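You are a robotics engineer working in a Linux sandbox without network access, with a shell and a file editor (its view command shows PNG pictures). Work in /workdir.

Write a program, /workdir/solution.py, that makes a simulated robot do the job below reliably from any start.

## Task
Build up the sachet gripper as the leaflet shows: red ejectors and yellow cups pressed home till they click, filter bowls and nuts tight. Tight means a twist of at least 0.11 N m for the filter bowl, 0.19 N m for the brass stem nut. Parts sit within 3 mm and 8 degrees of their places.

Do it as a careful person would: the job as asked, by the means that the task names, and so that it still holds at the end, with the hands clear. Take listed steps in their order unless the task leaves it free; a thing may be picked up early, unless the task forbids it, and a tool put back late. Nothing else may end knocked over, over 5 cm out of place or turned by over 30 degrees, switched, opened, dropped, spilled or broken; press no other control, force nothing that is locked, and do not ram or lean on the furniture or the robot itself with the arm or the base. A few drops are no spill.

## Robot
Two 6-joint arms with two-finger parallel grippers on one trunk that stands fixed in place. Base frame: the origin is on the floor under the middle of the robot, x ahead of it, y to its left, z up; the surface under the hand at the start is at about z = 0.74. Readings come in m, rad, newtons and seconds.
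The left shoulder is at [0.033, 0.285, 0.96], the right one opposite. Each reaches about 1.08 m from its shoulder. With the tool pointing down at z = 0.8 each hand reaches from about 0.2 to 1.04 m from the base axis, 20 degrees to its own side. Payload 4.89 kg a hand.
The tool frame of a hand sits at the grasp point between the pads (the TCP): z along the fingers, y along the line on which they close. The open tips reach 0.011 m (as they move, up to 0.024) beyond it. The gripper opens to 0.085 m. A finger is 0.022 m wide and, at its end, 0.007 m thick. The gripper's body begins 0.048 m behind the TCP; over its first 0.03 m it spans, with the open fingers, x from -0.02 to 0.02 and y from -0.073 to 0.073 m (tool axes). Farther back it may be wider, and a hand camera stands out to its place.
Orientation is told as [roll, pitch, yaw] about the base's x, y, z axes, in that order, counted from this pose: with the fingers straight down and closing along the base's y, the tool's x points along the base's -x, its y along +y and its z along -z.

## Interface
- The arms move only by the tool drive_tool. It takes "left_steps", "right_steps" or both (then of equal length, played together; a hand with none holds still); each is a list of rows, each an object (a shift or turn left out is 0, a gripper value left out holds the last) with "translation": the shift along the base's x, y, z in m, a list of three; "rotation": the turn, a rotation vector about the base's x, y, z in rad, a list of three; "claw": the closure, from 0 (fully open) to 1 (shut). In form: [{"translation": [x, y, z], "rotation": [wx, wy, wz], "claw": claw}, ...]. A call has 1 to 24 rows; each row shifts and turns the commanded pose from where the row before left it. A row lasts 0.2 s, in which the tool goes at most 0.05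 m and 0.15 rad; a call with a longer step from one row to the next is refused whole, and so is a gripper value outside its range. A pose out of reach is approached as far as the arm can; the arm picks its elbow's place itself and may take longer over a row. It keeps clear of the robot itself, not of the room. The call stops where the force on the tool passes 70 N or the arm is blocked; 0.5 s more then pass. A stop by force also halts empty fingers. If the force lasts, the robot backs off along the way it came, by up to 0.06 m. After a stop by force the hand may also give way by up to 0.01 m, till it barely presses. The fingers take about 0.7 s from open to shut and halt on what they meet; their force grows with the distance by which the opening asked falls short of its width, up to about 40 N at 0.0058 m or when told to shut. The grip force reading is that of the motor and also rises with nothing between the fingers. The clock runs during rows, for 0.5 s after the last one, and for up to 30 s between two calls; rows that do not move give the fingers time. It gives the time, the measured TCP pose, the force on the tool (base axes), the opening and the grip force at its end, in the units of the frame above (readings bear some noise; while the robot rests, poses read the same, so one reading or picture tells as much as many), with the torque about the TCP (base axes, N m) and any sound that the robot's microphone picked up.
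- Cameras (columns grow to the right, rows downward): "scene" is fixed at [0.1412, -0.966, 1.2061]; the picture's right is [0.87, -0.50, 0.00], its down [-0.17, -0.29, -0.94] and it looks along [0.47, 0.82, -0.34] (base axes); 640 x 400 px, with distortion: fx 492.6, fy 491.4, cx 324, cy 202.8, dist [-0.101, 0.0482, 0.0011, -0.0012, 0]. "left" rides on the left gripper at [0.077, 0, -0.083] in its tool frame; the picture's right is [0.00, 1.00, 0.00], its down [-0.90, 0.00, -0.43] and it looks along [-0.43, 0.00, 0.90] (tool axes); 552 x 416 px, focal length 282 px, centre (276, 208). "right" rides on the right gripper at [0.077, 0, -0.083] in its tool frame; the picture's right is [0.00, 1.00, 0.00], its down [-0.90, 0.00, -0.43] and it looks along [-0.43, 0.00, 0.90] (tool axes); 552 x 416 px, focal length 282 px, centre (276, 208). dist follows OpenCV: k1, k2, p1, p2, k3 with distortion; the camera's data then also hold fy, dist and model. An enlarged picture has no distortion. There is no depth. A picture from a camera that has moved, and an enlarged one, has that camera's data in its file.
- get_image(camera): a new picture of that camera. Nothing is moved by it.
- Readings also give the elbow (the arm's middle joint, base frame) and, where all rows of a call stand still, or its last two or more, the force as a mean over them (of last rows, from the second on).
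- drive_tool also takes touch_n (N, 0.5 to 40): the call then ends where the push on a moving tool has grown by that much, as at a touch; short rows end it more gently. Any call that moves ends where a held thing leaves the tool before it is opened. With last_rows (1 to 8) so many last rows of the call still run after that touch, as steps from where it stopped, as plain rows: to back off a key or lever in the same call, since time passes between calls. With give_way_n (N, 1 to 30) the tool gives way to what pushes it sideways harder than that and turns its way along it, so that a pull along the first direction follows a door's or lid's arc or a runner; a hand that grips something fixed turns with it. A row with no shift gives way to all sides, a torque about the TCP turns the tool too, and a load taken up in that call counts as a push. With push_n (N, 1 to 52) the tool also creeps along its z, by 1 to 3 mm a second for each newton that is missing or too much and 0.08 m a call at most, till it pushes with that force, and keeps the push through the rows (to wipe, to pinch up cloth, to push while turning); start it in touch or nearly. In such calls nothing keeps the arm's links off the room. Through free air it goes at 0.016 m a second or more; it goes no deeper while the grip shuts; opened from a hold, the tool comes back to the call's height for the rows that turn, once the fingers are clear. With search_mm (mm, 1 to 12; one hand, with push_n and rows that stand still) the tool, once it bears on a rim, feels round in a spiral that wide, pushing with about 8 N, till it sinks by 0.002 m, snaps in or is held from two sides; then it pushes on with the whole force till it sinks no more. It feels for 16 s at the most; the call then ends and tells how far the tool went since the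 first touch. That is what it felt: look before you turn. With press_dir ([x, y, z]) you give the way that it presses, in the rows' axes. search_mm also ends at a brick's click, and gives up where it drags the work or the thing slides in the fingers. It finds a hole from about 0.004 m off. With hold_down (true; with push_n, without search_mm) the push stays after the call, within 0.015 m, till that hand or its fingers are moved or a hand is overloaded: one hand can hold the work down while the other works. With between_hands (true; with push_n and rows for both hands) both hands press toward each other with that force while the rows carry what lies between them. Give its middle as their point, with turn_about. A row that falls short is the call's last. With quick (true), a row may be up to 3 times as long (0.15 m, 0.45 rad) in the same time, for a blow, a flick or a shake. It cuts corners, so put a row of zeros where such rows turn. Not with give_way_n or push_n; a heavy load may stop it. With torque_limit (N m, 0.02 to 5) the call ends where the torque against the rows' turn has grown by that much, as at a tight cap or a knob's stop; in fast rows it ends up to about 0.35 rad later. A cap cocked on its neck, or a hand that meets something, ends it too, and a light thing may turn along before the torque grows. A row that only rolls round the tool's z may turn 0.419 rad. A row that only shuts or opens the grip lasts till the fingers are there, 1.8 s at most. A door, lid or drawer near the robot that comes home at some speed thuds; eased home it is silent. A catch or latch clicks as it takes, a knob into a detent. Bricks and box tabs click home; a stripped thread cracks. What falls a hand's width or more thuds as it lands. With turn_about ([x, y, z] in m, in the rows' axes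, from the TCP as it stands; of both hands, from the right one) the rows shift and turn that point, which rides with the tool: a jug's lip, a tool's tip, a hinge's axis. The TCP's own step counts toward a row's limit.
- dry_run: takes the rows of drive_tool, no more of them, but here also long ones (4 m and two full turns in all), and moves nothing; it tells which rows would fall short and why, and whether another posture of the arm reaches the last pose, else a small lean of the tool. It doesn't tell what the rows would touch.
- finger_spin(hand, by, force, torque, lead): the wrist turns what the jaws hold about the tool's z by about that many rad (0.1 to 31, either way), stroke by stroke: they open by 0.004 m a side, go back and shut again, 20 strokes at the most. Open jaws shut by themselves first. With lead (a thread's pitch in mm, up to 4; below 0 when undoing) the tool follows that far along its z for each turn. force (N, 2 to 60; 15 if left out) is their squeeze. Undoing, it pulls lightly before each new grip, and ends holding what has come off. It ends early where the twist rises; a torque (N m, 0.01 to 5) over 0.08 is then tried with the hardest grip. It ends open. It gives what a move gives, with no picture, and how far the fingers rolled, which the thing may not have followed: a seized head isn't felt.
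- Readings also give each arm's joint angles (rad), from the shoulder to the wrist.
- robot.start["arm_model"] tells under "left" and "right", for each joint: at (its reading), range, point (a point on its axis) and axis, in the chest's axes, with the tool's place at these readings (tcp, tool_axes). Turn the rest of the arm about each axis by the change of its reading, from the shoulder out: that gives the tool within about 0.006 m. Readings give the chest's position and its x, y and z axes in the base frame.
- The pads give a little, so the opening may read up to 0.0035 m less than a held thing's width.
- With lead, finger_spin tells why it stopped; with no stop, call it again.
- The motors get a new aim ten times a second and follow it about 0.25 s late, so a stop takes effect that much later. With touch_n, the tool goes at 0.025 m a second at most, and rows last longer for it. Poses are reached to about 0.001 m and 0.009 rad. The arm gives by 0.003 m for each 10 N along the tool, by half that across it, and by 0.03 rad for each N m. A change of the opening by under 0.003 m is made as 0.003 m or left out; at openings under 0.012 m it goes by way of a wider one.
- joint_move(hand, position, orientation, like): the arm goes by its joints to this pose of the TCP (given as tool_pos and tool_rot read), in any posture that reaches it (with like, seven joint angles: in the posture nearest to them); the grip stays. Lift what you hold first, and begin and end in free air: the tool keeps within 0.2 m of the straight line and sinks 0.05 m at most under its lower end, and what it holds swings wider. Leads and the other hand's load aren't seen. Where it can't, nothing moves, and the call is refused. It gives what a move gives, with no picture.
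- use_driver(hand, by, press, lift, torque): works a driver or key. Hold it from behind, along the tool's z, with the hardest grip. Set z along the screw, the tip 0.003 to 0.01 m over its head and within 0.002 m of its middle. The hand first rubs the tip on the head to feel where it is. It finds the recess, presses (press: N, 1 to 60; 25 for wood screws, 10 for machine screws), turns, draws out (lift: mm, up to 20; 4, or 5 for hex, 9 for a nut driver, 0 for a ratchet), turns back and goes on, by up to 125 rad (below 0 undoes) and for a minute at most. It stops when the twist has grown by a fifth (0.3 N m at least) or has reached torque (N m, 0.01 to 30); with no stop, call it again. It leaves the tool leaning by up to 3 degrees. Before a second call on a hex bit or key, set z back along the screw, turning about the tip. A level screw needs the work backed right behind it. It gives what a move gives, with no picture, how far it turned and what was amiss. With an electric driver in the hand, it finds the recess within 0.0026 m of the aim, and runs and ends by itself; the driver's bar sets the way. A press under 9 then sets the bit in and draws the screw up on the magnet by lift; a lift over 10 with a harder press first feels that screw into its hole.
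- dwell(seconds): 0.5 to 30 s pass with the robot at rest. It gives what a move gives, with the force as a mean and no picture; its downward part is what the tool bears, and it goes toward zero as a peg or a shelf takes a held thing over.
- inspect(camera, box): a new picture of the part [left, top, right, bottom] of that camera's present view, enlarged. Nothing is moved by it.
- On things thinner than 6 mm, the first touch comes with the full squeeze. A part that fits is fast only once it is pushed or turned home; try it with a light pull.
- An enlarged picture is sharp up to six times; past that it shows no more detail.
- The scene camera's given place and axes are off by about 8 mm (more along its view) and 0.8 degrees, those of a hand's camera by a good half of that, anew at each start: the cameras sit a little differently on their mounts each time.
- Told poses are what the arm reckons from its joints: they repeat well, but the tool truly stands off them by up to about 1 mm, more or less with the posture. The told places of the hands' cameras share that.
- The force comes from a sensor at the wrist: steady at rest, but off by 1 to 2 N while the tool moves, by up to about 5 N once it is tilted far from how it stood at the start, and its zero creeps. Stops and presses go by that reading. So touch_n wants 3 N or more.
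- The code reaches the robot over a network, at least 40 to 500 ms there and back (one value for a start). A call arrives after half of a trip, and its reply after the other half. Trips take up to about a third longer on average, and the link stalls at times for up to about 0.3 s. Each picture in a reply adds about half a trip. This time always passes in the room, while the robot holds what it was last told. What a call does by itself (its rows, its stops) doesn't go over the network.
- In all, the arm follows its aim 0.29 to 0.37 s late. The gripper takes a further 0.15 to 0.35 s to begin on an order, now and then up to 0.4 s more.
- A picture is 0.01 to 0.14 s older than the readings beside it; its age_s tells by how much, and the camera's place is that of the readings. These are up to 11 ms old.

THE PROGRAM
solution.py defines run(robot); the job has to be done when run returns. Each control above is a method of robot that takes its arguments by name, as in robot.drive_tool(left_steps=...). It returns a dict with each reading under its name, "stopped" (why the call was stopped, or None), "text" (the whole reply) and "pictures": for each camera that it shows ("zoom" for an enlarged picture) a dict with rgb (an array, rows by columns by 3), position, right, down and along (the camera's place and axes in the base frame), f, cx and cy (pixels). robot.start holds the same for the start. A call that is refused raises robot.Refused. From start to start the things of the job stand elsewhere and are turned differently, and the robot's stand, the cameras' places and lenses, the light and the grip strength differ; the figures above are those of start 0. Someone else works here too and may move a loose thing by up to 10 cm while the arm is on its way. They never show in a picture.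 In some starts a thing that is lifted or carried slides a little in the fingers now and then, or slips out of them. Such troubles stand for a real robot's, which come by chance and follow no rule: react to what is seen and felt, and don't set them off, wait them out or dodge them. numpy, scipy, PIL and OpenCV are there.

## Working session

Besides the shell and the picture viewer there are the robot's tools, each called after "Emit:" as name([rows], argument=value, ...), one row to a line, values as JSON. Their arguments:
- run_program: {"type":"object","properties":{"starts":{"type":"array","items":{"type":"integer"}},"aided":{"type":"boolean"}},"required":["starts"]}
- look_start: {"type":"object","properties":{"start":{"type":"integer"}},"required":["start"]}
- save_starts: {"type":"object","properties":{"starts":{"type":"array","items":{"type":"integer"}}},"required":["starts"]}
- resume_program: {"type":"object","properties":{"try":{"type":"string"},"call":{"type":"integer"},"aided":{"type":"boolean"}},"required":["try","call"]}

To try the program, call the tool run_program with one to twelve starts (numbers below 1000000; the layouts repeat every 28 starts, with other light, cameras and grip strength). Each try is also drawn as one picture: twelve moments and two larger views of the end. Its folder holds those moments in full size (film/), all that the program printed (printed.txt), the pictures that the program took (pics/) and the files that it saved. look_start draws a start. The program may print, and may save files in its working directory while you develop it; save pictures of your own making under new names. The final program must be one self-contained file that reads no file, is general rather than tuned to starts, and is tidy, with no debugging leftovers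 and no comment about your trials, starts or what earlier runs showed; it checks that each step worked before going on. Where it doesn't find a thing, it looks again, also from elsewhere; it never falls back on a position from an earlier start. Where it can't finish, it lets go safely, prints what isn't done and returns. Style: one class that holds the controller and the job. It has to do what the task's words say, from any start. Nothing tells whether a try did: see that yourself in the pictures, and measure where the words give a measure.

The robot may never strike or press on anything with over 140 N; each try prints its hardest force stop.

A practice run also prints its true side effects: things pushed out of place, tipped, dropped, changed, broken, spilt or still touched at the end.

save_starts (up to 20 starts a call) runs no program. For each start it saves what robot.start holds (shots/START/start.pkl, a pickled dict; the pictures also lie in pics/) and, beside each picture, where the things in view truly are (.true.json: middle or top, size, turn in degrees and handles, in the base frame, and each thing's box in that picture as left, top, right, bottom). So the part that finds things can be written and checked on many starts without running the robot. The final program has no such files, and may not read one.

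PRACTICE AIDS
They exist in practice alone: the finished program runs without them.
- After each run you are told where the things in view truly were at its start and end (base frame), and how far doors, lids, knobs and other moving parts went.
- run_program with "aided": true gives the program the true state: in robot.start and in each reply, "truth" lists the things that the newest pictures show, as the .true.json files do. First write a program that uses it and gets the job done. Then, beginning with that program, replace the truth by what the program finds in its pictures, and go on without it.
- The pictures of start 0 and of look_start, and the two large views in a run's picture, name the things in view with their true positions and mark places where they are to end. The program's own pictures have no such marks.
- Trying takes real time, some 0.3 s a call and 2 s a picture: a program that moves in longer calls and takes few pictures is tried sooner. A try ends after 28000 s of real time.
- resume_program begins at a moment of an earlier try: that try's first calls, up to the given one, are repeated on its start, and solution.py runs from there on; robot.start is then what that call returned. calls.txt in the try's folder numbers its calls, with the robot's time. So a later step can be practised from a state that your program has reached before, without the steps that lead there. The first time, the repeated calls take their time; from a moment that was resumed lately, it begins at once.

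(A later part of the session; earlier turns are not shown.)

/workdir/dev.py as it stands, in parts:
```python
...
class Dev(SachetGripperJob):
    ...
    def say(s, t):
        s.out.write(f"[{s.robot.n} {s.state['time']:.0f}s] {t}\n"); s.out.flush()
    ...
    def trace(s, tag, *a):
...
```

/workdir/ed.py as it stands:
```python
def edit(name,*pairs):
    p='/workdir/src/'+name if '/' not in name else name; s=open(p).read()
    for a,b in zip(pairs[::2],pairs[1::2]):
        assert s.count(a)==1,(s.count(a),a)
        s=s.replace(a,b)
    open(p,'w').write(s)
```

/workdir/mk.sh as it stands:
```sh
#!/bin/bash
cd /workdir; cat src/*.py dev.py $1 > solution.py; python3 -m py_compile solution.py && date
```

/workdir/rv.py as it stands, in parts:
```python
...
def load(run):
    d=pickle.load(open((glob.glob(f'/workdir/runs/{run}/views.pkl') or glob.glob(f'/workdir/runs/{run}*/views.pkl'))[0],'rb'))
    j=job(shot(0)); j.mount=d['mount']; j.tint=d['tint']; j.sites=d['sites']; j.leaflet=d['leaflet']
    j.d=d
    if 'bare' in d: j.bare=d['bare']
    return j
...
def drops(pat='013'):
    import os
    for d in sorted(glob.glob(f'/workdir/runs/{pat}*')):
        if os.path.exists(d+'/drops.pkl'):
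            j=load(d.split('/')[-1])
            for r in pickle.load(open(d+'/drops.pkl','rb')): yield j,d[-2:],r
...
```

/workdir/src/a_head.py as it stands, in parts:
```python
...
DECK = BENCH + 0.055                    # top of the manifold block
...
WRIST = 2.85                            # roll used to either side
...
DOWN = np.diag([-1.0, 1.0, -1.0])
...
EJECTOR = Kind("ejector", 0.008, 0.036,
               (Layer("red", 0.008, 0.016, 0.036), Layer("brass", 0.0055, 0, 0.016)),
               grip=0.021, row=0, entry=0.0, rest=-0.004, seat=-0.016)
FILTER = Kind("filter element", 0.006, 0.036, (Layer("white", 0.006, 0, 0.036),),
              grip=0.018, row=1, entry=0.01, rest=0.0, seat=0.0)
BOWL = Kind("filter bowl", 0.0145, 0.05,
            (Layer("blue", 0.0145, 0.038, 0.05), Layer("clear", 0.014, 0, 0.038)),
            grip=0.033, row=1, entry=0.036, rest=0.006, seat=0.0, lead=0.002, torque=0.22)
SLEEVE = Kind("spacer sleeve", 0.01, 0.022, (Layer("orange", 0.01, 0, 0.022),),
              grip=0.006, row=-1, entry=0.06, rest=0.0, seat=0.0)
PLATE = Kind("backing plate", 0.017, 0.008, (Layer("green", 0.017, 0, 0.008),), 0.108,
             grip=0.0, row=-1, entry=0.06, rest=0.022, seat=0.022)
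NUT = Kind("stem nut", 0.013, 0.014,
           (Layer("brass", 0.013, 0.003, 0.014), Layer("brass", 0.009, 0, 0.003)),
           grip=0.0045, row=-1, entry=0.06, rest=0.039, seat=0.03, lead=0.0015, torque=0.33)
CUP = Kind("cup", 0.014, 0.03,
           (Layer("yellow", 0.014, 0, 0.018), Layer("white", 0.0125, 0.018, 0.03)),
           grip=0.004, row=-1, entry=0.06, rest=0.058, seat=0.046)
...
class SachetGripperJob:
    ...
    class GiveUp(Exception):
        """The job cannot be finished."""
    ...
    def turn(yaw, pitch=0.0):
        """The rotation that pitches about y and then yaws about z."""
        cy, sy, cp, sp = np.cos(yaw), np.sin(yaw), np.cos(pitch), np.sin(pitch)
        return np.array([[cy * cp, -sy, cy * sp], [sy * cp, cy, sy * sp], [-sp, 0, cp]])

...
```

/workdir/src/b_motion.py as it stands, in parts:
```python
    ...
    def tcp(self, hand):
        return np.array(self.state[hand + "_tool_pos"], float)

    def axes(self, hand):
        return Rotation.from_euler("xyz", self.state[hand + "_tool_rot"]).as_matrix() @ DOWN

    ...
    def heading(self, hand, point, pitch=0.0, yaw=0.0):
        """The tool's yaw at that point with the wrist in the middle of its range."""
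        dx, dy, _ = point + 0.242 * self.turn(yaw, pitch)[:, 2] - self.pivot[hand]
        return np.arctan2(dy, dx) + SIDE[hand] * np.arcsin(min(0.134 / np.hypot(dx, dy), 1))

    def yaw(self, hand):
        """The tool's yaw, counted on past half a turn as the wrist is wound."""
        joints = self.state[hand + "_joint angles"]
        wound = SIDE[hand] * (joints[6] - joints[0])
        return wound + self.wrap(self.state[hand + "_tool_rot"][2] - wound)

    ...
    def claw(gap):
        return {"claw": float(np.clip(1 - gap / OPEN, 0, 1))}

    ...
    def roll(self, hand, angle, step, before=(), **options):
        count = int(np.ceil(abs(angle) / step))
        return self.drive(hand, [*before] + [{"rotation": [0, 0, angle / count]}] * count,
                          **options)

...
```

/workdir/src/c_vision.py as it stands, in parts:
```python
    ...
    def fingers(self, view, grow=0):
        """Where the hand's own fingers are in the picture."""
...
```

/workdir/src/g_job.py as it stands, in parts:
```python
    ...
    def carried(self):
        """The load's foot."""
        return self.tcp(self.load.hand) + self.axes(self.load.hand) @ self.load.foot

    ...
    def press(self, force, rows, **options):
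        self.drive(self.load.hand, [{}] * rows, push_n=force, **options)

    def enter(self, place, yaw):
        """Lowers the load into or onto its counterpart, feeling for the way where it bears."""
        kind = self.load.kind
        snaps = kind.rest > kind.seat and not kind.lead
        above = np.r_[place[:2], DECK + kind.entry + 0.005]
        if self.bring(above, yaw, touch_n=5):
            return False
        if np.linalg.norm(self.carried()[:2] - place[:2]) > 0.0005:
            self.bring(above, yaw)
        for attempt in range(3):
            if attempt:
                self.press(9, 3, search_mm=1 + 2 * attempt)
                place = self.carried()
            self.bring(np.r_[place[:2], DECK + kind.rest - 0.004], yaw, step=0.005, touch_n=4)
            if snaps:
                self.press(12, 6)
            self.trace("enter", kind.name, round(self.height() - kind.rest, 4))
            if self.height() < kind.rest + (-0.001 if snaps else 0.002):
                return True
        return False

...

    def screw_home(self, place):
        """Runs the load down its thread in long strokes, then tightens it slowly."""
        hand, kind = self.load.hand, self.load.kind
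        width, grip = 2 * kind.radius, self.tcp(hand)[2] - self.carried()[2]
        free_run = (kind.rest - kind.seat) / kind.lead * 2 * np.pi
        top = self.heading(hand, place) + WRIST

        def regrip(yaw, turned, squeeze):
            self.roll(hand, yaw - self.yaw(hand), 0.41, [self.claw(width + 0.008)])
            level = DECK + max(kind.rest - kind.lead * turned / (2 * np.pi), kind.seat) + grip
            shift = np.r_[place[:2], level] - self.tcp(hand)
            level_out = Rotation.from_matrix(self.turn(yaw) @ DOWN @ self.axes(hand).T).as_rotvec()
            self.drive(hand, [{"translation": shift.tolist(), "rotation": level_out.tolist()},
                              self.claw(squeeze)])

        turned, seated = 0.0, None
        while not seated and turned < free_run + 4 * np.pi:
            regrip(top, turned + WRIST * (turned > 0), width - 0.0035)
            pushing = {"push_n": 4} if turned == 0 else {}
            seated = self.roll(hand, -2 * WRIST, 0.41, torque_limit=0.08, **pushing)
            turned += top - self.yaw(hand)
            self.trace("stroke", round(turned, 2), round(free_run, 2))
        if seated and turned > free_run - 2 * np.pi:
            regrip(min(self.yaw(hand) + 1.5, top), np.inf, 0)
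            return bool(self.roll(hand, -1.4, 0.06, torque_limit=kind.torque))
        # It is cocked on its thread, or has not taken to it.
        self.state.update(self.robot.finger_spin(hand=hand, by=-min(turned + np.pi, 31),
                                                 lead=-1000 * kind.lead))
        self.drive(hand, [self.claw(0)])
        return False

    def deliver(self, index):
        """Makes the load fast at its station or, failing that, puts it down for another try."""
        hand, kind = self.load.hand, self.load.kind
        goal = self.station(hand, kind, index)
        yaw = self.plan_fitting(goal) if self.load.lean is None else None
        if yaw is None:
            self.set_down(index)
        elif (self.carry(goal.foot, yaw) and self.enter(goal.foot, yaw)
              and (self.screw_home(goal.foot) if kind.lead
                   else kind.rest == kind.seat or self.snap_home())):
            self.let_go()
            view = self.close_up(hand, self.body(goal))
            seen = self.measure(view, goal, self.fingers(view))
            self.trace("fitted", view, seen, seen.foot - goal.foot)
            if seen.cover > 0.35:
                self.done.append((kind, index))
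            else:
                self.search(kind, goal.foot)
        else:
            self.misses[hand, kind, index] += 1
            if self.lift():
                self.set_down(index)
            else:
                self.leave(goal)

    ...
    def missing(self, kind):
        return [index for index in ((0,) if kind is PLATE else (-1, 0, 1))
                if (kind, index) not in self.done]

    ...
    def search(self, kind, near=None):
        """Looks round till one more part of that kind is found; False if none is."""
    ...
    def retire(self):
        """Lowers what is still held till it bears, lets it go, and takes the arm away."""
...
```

```bash
cd /workdir; cat > t21.py <<'E'
import re,glob,sys,collections,numpy as np
S=collections.defaultdict(list)
for d in sorted(glob.glob(f'runs/{sys.argv[1]}*')):
    out=[]; last=None; prev=''
    for l in open(d+'/log.txt'):
        m=re.search(r'\] enter (.*) (\S+)$',l)
        if m: out.append(f"{m[1].split()[-1][:2]}{float(m[2])*1e3:.1f}")
        m=re.search(r'\] stroke (\S+) (\S+)$',l)
        if m and 'torque grew' in prev: S[m[2]].append(float(m[1]))
        m=re.search(r'\] snap (?:True )?(\S+)$',l)
        if m: out[-1]+=f"/{float(m[1])*1e3:.1f}"
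        prev=l
    print(d[-2:],' '.join(out))
for k,v in S.items(): print(k,np.sort(v))
E
python3 t21.py '01[0124]'; awk -F'[][ ]' '$2>=365 && $2<=385' runs/014_start91/log.txt | cut -c1-250
```

```text
t0 ej-6.4/-0.4 ej-6.8/-0.7 ej2.8 ej-7.3/-0.5 el-0.2 el-0.0 el-0.1 bo0.1 bo0.3 bo0.5 sl0.1 sl37.2 sl-0.2 sl0.1 pl-0.1 nu-0.1 nu-0.1 nu0.0 cu-6.8/-0.1 cu-6.7/-0.3 cu-6.9/-0.2
t1 ej-6.6/-0.8 ej-6.7/-0.7 ej-6.6/-1.0 el-0.0 el-0.1 el9.9 el0.5 bo0.2 bo0.3 bo0.4 sl-0.3 sl-0.1
11 ej-5.6/-0.7 ej-7.0/-1.1 ej-1.5/-0.7 el0.4 el-0.1 el8.6 el-0.1 bo0.0 bo0.3 bo0.3 sl-0.2 sl10.3 sl0.2 sl-0.1 pl0.5 nu-0.1 nu0.3 nu-0.0 cu-3.0/-3.2 cu0.7 cu-7.5/-0.1 cu0.2 cu-7.5/-4.8
13 ej-6.7/-0.9 ej-6.4/-1.5 ej-6.3/-1.1 el-0.2 el8.8 el0.1 el0.3 bo0.3 bo0.3 bo0.3 sl-0.3 sl5.9 sl0.1 sl-0.3 pl13.8 pl-0.7 nu-0.1 nu0.1 nu0.0 cu-6.7/-3.0 cu-6.8/-3.9 cu-5.5/-3.4
t5 ej2.1 ej-7.1/-1.5 ej-6.6/-1.1 ej-6.5/-0.9 el-0.1 el0.0 el0.3 bo0.1 bo0.3 bo0.4 sl-0.2 sl0.2 sl38.0 sl0.2 pl-0.1 nu0.1 nu-0.3 nu-0.0 cu-6.7/-4.4 cu-7.0/-3.3 cu0.7 cu-7.5/-0.8
28 ej-6.5/-0.9 ej2.4 ej-7.5/-1.4 ej-6.2/-0.6 el0.0 el-0.1 el0.3 bo2.6 bo0.0 bo0.4 bo0.2 sl37.8 sl0.2 sl0.2 sl-0.1 pl0.1 nu0.2 nu-0.1 nu0.0 cu-7.0/-4.8 cu-6.3/-3.9 cu-6.9/-1.2
29 ej2.7 ej-7.0/-0.3
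30 
31 ej-6.3/-0.4 ej-6.4/-0.7 ej-6.7/-0.6 el9.2 el-0.4 el-0.1 el0.5 bo0.2 bo-0.2 bo0.4 sl-0.2 sl0.1 sl-0.0 pl0.3 nu-0.4 nu-0.2 nu-0.2 cu-7.2/-2.6 cu-7.0/-3.4 cu-6.4/-1.5
32 ej2.5 ej-7.2/-0.4 ej2.4 ej-7.5/-0.4 ej-6.7/-0.5 el-0.1 el9.0 el-0.3 el0.3 bo1.2 bo0.3 bo0.5 sl37.3 sl-0.1 sl34.8 sl-0.0 sl-0.3 pl-0.1 nu0.1 nu0.1
34 ej2.4 ej-6.9/-0.4 ej3.3 ej-7.0/-0.1 ej-6.1/-0.4 el9.0 el0.1 el0.1 el0.3 bo0.4 bo-0.1 bo0.7 sl37.4 sl-0.1 sl0.0 sl0.1 pl-0.1 nu-0.5 nu0.2 nu0.1 cu-6.8/-1.5 cu-6.7/-1.2 cu-7.2/-1.9
35 ej2.5 ej-7.3/-0.4 ej-6.5/-0.2
36 ej-6.4/-0.2 ej-5.9/-1.0 ej-6.6/-0.8 el-0.2 el-0.1 el0.0 bo0.1 bo0.5 bo0.5 sl-0.2 sl-0.4 sl0.1 pl0.4 nu-0.3 nu-0.4 nu0.2 cu-5.9/-3.4 cu-7.2/-2.2 cu-7.0/-3.7
37 ej-6.8/-1.0 ej-5.1/-1.0 ej2.3 ej-7.6/-0.5 el-0.1 el0.0 el-0.1 bo0.2 bo0.2 bo0.6 sl-0.3 sl0.0 sl0.0 pl0.2 nu-0.1 nu0.0 nu0.2
38 ej3.2 ej-7.2/-1.5 ej-6.1/-0.6 ej-6.5/-1.4 el0.1 el-0.1 el0.2 bo0.3 bo0.6 bo0.6 sl0.1 sl37.7 sl-0.1 sl-0.3 pl0.0 nu-0.0 nu-0.1 nu-0.0 cu-6.9/-4.3 cu-6.8/-1.9 cu-5.0/-0.0
40 ej-1.9/-1.7 ej-6.3/-0.9 ej2.5 ej-6.9/-0.9 el9.1 el0.1 el-0.1 el0.0 bo0.3 bo2.8 bo-0.4 bo0.4 sl0.1 sl-0.0 sl37.5 sl-0.2 pl-0.1 nu-0.2 nu-0.2 nu-0.0 cu-6.8/-4.4 cu-6.8/-5.0 cu-7.0/-5.4
41 ej-6.4/-0.1 ej-6.3/-0.5 ej-6.5/-0.3 el9.0 el0.2 el-0.3 el0.0 bo0.1 bo0.5 bo0.0 sl37.5 sl-0.1 sl0.2 sl-0.4 pl0.3 nu-0.1 nu-0.0 nu0.1 cu-6.8/-0.0 cu-6.4/-0.1 cu-7.0/-0.5
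85 ej-6.4/-1.0 ej2.1 ej-7.4/-2.7 ej-4.3/-0.1 el8.7 el0.1 el9.0 el-0.2 el-0.3 bo4.2 bo3.1 bo3.2 bo0.2 bo0.4 bo1.7 sl37.1 sl0.0 sl-0.3 sl37.2 sl-0.1 pl-0.2 nu-0.3 nu-0.2 nu0.1 cu-7.1/-0.3 cu-7.3/-0.6 cu0.2 cu-7.3/-6.7
87 ej-6.8/-0.4 ej-6.7/-0.3 ej-6.6/-0.4 el0.0 el-0.1 el0.1 bo0.6 bo0.1 bo0.6 sl0.0 sl-0.2 sl-0.1 pl0.2 nu-0.1 nu0.1 nu-0.5 cu-7.1/-0.3 cu-7.1/-0.3 cu0.2 cu-8.0/-0.4
90 ej-6.7/-0.1 ej-5.6/0.0 ej-1.8/-0.2 el9.1 el-0.2 el0.3 el8.3 el-0.2 bo2.9 bo0.6 bo1.2 bo2.8 bo0.8 sl-0.3 sl-0.2 sl-0.2 pl-0.1 nu-0.3 nu0.1 nu-0.1 cu-6.7/-0.4 cu-6.6/-0.2 cu-7.3/-0.3
91 ej-5.4/-1.1 ej-6.0/-0.5 ej-6.1/-0.5 el0.1 el0.1 el9.0 el0.1 bo0.3 bo0.5 bo0.5 sl37.9 sl0.3 sl0.2 sl-0.0 pl0.5 nu0.1 nu-0.2
94 ej-6.6/-1.3 ej-6.7/-5.2 ej-6.8/-0.9 el-0.0 el0.1 el0.1 bo0.4 bo0.2 bo0.4 sl-0.2 sl-0.2 sl-0.1 pl0.1 nu-0.3 nu-0.2 nu0.1 cu-6.9/-2.8 cu-7.3/-3.8 cu-7.5/-3.1
97 ej-6.3/-1.3 ej1.8 ej-7.4/-2.1 ej-6.0/-1.8 el-0.1 el9.3 el0.1 el0.1 bo0.2 bo0.3 bo0.5 sl0.3 sl11.6 sl-0.3 sl-0.2 pl-0.1 nu-0.0 nu-0.3 nu0.1 cu-6.6/-4.9 cu-6.5/-2.9 cu-6.9/-0.9
18.85 [18.48 18.5  18.51 18.53 18.55 18.55 18.55 18.56 18.56 18.56 18.58 18.59
 18.59 18.61 18.61 18.62 18.63 18.63 18.63 18.63 18.64 18.64 18.65 18.65
 18.65 18.67 18.68 18.68 18.68 18.69 18.7  18.7  18.71 18.71 18.71 18.72
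 18.72 18.72 18.74 18.74 18.75 18.76 18.77 18.78 18.79 18.81 18.81 18.83
 18.85 18.86 18.86 18.89 18.9  18.91 18.92 18.95 18.96 19.   19.02 19.02]
37.7 [31.19 37.72 37.74 37.76 37.79 37.8  37.8  37.8  37.83 37.83 37.84 37.84
 37.87 37.87 37.92 37.92 37.94 37.94 37.95 37.96 37.96 37.96 37.99 38.
 38.   38.   38.   38.02 38.03 38.05 38.05 38.06 38.08 38.08 38.1  38.11
 38.11 38.13 38.15 38.18 38.19 38.21 38.21 38.22 38.23 38.27 38.29 38.3
 38.32 38.32 38.35 38.35 38.36 38.42 38.55]
[365 779s]   . r n=24 {'torque_limit': 0.33} p=[0.4857, -0.0651, 0.8534] r=[-0.002, 0.004, 0.421] F=[-0.3, 0.3, 0.6] Mz=-0.14 g=0.0248/33.1 stopped in row 10 (right hand): the torque grew by the amount asked; the commanded pose is now the measured on
[366 783s]   . r n=1  p=[0.4857, -0.0651, 0.8534] r=[-0.002, 0.003, 0.424] F=[-0.2, 0.2, 0.4] Mz=0.0 g=0.0348/0.0 
[367 784s]   . r n=2  p=[0.4856, -0.0652, 0.9148] r=[-0.002, 0.002, 0.424] F=[-0.5, -0.1, 0.2] Mz=0.0 g=0.0348/0.0 
[368 786s] fitted v67 {kind=stem nut foot=[ 0.4853 -0.0654  0.825 ] quality=0.5917 shown=1 cover=0.6724 spill=0.0} [-0.0006 -0.0005  0.    ]
[369 786s]   . r n=12  p=[0.552, -0.3232, 0.9256] r=[-0.003, -0.003, 1.923] F=[0.6, 0.2, 0.4] Mz=0.03 g=0.0852/0.0 
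[370 792s] grasp right {kind=stem nut foot=[ 0.5516 -0.3225  0.74  ] doubt=False sure=0.9167} {cost=0.0005 yaw=1.9199 pitch=0.0 lean=None gap=0.044}
[371 792s]   . r n=1  p=[0.5514, -0.3224, 0.9153] r=[0.007, 0.002, 1.923] F=[-0.4, 0.0, 0.8] Mz=0.01 g=0.0439/0.2 
[372 795s]   . r n=3 {'touch_n': 8} p=[0.552, -0.3223, 0.7896] r=[0.0, -0.002, 1.923] F=[0.0, 0.6, 0.0] Mz=0.01 g=0.0439/0.0 
[373 800s] look v69 {kind=stem nut foot=[ 0.5522 -0.3231  0.74  ] quality=1.0 shown=1 cover=0.8687 spill=0.0} [ 0.0006 -0.0006  0.    ]
[374 800s]   . r n=3 {'touch_n': 6} p=[0.5527, -0.3234, 0.7685] r=[0.0, -0.002, 1.915] F=[0.3, 0.0, 0.4] Mz=0.02 g=0.0439/0.1 
[375 803s]   . r n=1  p=[0.5527, -0.3234, 0.7686] r=[0.0, -0.002, 1.915] F=[0.1, 0.4, 0.4] Mz=0.02 g=0.0248/32.9 
[376 804s]   . r n=5  p=[0.5518, -0.3235, 0.9133] r=[0.0, -0.002, 1.915] F=[0.1, 0.1, -0.5] Mz=-0.02 g=0.0248/32.8 
[377 806s]   . r n=3  p=[0.4856, -0.2355, 0.914] r=[-0.002, 0.003, 1.836] F=[0.2, 0.1, -0.7] Mz=-0.01 g=0.0248/32.4 
[378 808s]   . r n=1 {'touch_n': 5} p=[0.4857, -0.2352, 0.8884] r=[-0.002, 0.004, 1.829] F=[0.3, 1.0, 0.1] Mz=0.01 g=0.0248/32.6 
[379 810s]   . r n=6 {'touch_n': 4} p=[0.4858, -0.2355, 0.8624] r=[0.002, 0.002, 1.827] F=[0.6, 0.3, 0.9] Mz=0.02 g=0.0248/33.4 stopped in row 6 (right hand): the force on the tool changed by as much as was asked; the commanded pose now lies on the r
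[379 812s] enter stem nut -0.0002
[380 812s]   . r n=4  p=[0.4857, -0.2355, 0.8623] r=[0.004, 0.0, 2.974] F=[-0.3, 0.5, 0.3] Mz=0.02 g=0.034/0.0 
[381 814s]   . r n=2  p=[0.485, -0.2349, 0.8626] r=[0.0, -0.007, 2.965] F=[-2.4, -2.7, 1.0] Mz=0.01 g=0.0252/12.8 
[382 816s]   . r n=14 {'torque_limit': 0.08, 'push_n': 4} p=[0.4858, -0.2348, 0.8608] r=[0.002, -0.003, -2.738] F=[2.2, -2.2, 3.3] Mz=0.04 g=0.0248/11.2 
[382 820s] stroke 5.71 37.7
[383 820s]   . r n=15  p=[0.4851, -0.2343, 0.8596] r=[0.0, -0.005, 2.967] F=[-0.2, 0.7, 0.2] Mz=0.02 g=0.0343/0.1 
[384 824s]   . r n=2  p=[0.4859, -0.2352, 0.8605] r=[-0.002, 0.007, 2.974] F=[-0.2, 0.4, 0.4] Mz=-0.04 g=0.0248/9.2 
[385 826s]   . r n=14 {'torque_limit': 0.08} p=[0.4859, -0.2351, 0.8593] r=[-0.005, 0.004, -2.73] F=[-0.6, 0.5, -2.4] Mz=-0.02 g=0.0248/9.4 
[385 833s] stroke 11.4 37.7
```

```bash
cd /workdir; python3 - <<'E'
from ed import edit
s=open('src/g_job.py').read()
a=s.index('    def screw_home'); b=s.index('    def deliver')
s=s[:a]+'''    def screw_home(self, place):
        """Runs the load down its thread in long strokes, then tightens it slowly.

        If it jams on the way or never gets tight, it is unscrewed again.
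        """
        hand, kind = self.load.hand, self.load.kind
        width, grip = 2 * kind.radius, self.tcp(hand)[2] - self.carried()[2]
        free_run = (kind.rest - kind.seat) / kind.lead * 2 * np.pi
        top = self.heading(hand, place) + WRIST

        def stroke(yaw, angle, turned, gap, step=0.41, **options):
            """Grips afresh at that yaw and turns; gives how far, and whether the torque rose."""
            self.roll(hand, yaw - self.yaw(hand), 0.41, [self.claw(width + 0.008)])
            level = DECK + kind.rest - kind.lead * np.clip(turned, 0, free_run) / (2 * np.pi)
            square = Rotation.from_matrix(self.turn(yaw) @ DOWN @ self.axes(hand).T)
            self.drive(hand, [{"translation": (np.r_[place[:2], level + grip] - self.tcp(hand)).tolist(),
                               "rotation": square.as_rotvec().tolist()}, self.claw(gap)])
            stopped = self.roll(hand, -angle, step, **options)
            return turned + yaw - self.yaw(hand), "torque" in (stopped or "")

        turned, tight = 0.0, False
        for _ in range(int(free_run / (2 * WRIST)) + 5):
            pushing = {"push_n": 4} if turned == 0 else {}
            turned, seated = stroke(top, 2 * WRIST, turned, width - 0.0035, torque_limit=0.08, **pushing)
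            self.trace("stroke", round(turned, 2), round(free_run, 2))
            if seated:
                turned, tight = stroke(min(self.yaw(hand) + 1.5, top), 1.4, turned, 0, 0.06,
                                       torque_limit=kind.torque)
                if tight:
                    break
        if tight and turned > free_run - 2 * np.pi:
            return True
        turned = min(turned, free_run)
        for _ in range(int(turned / (2 * WRIST)) + 2):
            turned, _ = stroke(top - 2 * WRIST, -2 * WRIST, turned, 0)
        return False

'''+s[b:]
open('src/g_job.py','w').write(s)
edit('g_job.py','''        for attempt in range(3):
            if attempt:
                self.press(9, 3, search_mm=1 + 2 * attempt)
                place = self.carried()
''','''        # What stays a little high after feeling round has slid down in the fingers.
        for width, leeway in zip((0, 3, 5), (-0.001, -0.001, 0.004) if snaps else (0.002, 0.006, 0.006)):
            if width:
                self.press(9, 3, search_mm=width)
                place = self.carried()
''','''kind.rest + (-0.001 if snaps else 0.002):''','''kind.rest + leeway:''')
E
grep -h "g=0.02.*'torque_limit': 0.[23]\|torque_limit': 0.[23]" runs/014_start91/log.txt | cut -c1-250 | head -5
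cat > x_inj.py <<'E'
NM={'ejector cartridge':EJECTOR,'filter element':FILTER,'filter bowl':BOWL,'spacer sleeve':SLEEVE,'backing plate':PLATE,'brass stem nut':NUT,'bellows cup':CUP}
P_DROP, P_SLIDE = 0.36, 0.1
class Inj(Dev):
    def __init__(s, robot):
        super().__init__(robot); s.rng=np.random.default_rng(int(abs(robot.start['left_tool_pos'][0])*1e6)+SEED); s.plan=None; s.drops=Counter()
    def tell(s, tag, kind):
        t=s.robot.r.get_image(camera='scene').get('truth') or []
        if isinstance(t,dict): t=t.get('things',t)
        s.say(f"{tag} {kind.name}: "+' '.join(f"{np.round(x['centre'],3)}/{x.get('tilt')}" for x in t if NM.get(x['name']) is kind))
    def lift(s):
        if not hasattr(s.load,'marked'):
            s.load.marked=True; u=s.rng.random(); kind=s.load.kind
            p=(0.7 if kind is PLATE else P_DROP)*(1 if s.drops[kind]==0 else 0.5 if s.drops[kind]==1 else 0)
            s.plan=s.rng.choice(['lift','carry','carry','carry','descent'],p=[0.25,0.22,0.22,0.21,0.1]) if u<p else None
            if u>1-P_SLIDE and s.load.lean is None:
                d=np.array([s.rng.uniform(-0.003,0.003),0,-s.rng.uniform(0,0.006)]); s.load.foot=s.load.foot+d; s.say(f'SLIDE {d}')
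        return super().lift()
    def drive(s, hand, rows, **o):
        if s.load is not None and s.plan and 'translation' in rows[0] and 'push_n' not in o:
            t=np.sum([r.get('translation',[0,0,0]) for r in rows],0)
            phase='lift' if t[2]>0.05 else 'descent' if t[2]<-0.015 else 'carry' if np.hypot(*t[:2])>0.03 else None
            if phase==s.plan:
                s.plan=None; kind=s.load.kind; s.drops[kind]+=1; rows=rows[:20]
                n=len(rows); k=int(s.rng.integers(0,n+1)) if phase!='carry' or s.rng.random()<0.6 else max(n-int(s.rng.integers(2,5)),0)
                k=min(k,n); rows=[dict(r) for r in rows[:k+3]]; rows+=[{} for _ in range(k+3-len(rows))]
                rows[k].update(s.claw(s.load.width+0.012))
                s.state.update(s.robot.drive_tool(**{hand+'_steps':rows})); s.robot.dwell(seconds=1.5)
                s.tell(f'DROP {phase} {k}/{n} at {s.tcp(hand)}',kind); raise s.Dropped
        if s.load is None: s.plan=None
        return super().drive(hand, rows, **o)
    def advance(s, kind):
        s.rounds=getattr(s,'rounds',Counter()); key=(kind,len(s.done)); s.rounds[key]+=1
        try:
            if s.rounds[key]>14: raise s.GiveUp('rounds')
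            super().advance(kind)
        except s.GiveUp as e:
            s.tell(f'FAIL {e}',kind); print('FAIL',kind.name,e); s.retire()
            s.done+=[(kind,i) for i in s.missing(kind)]
SEED=0
Dev=Inj
E
./mk.sh x_inj.py
```

```text
[209 404s]   . r n=24 {'torque_limit': 0.22} p=[0.5694, -0.2352, 0.8526] r=[0.0, 0.0, 2.335] F=[-0.3, 0.3, -0.7] Mz=-0.21 g=0.0288/33.1 stopped in row 9 (right hand): the torque grew by the amount asked; the commanded pose is now the measured one
[238 475s]   . r n=24 {'torque_limit': 0.22} p=[0.5696, -0.0651, 0.8512] r=[0.002, 0.002, 2.924] F=[-0.8, 0.7, -0.7] Mz=-0.21 g=0.0288/32.3 stopped in row 8 (right hand): the torque grew by the amount asked; the commanded pose is now the measured one
[267 546s]   . r n=24 {'torque_limit': 0.22} p=[0.5696, -0.1501, 0.852] r=[0.002, 0.002, 2.588] F=[-0.5, 0.8, 0.3] Mz=-0.19 g=0.0288/33.2 stopped in row 8 (right hand): the torque grew by the amount asked; the commanded pose is now the measured one
[365 779s]   . r n=24 {'torque_limit': 0.33} p=[0.4857, -0.0651, 0.8534] r=[-0.002, 0.004, 0.421] F=[-0.3, 0.3, 0.6] Mz=-0.14 g=0.0248/33.1 stopped in row 10 (right hand): the torque grew by the amount asked; the commanded pose is now the measured on
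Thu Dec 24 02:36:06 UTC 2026
```

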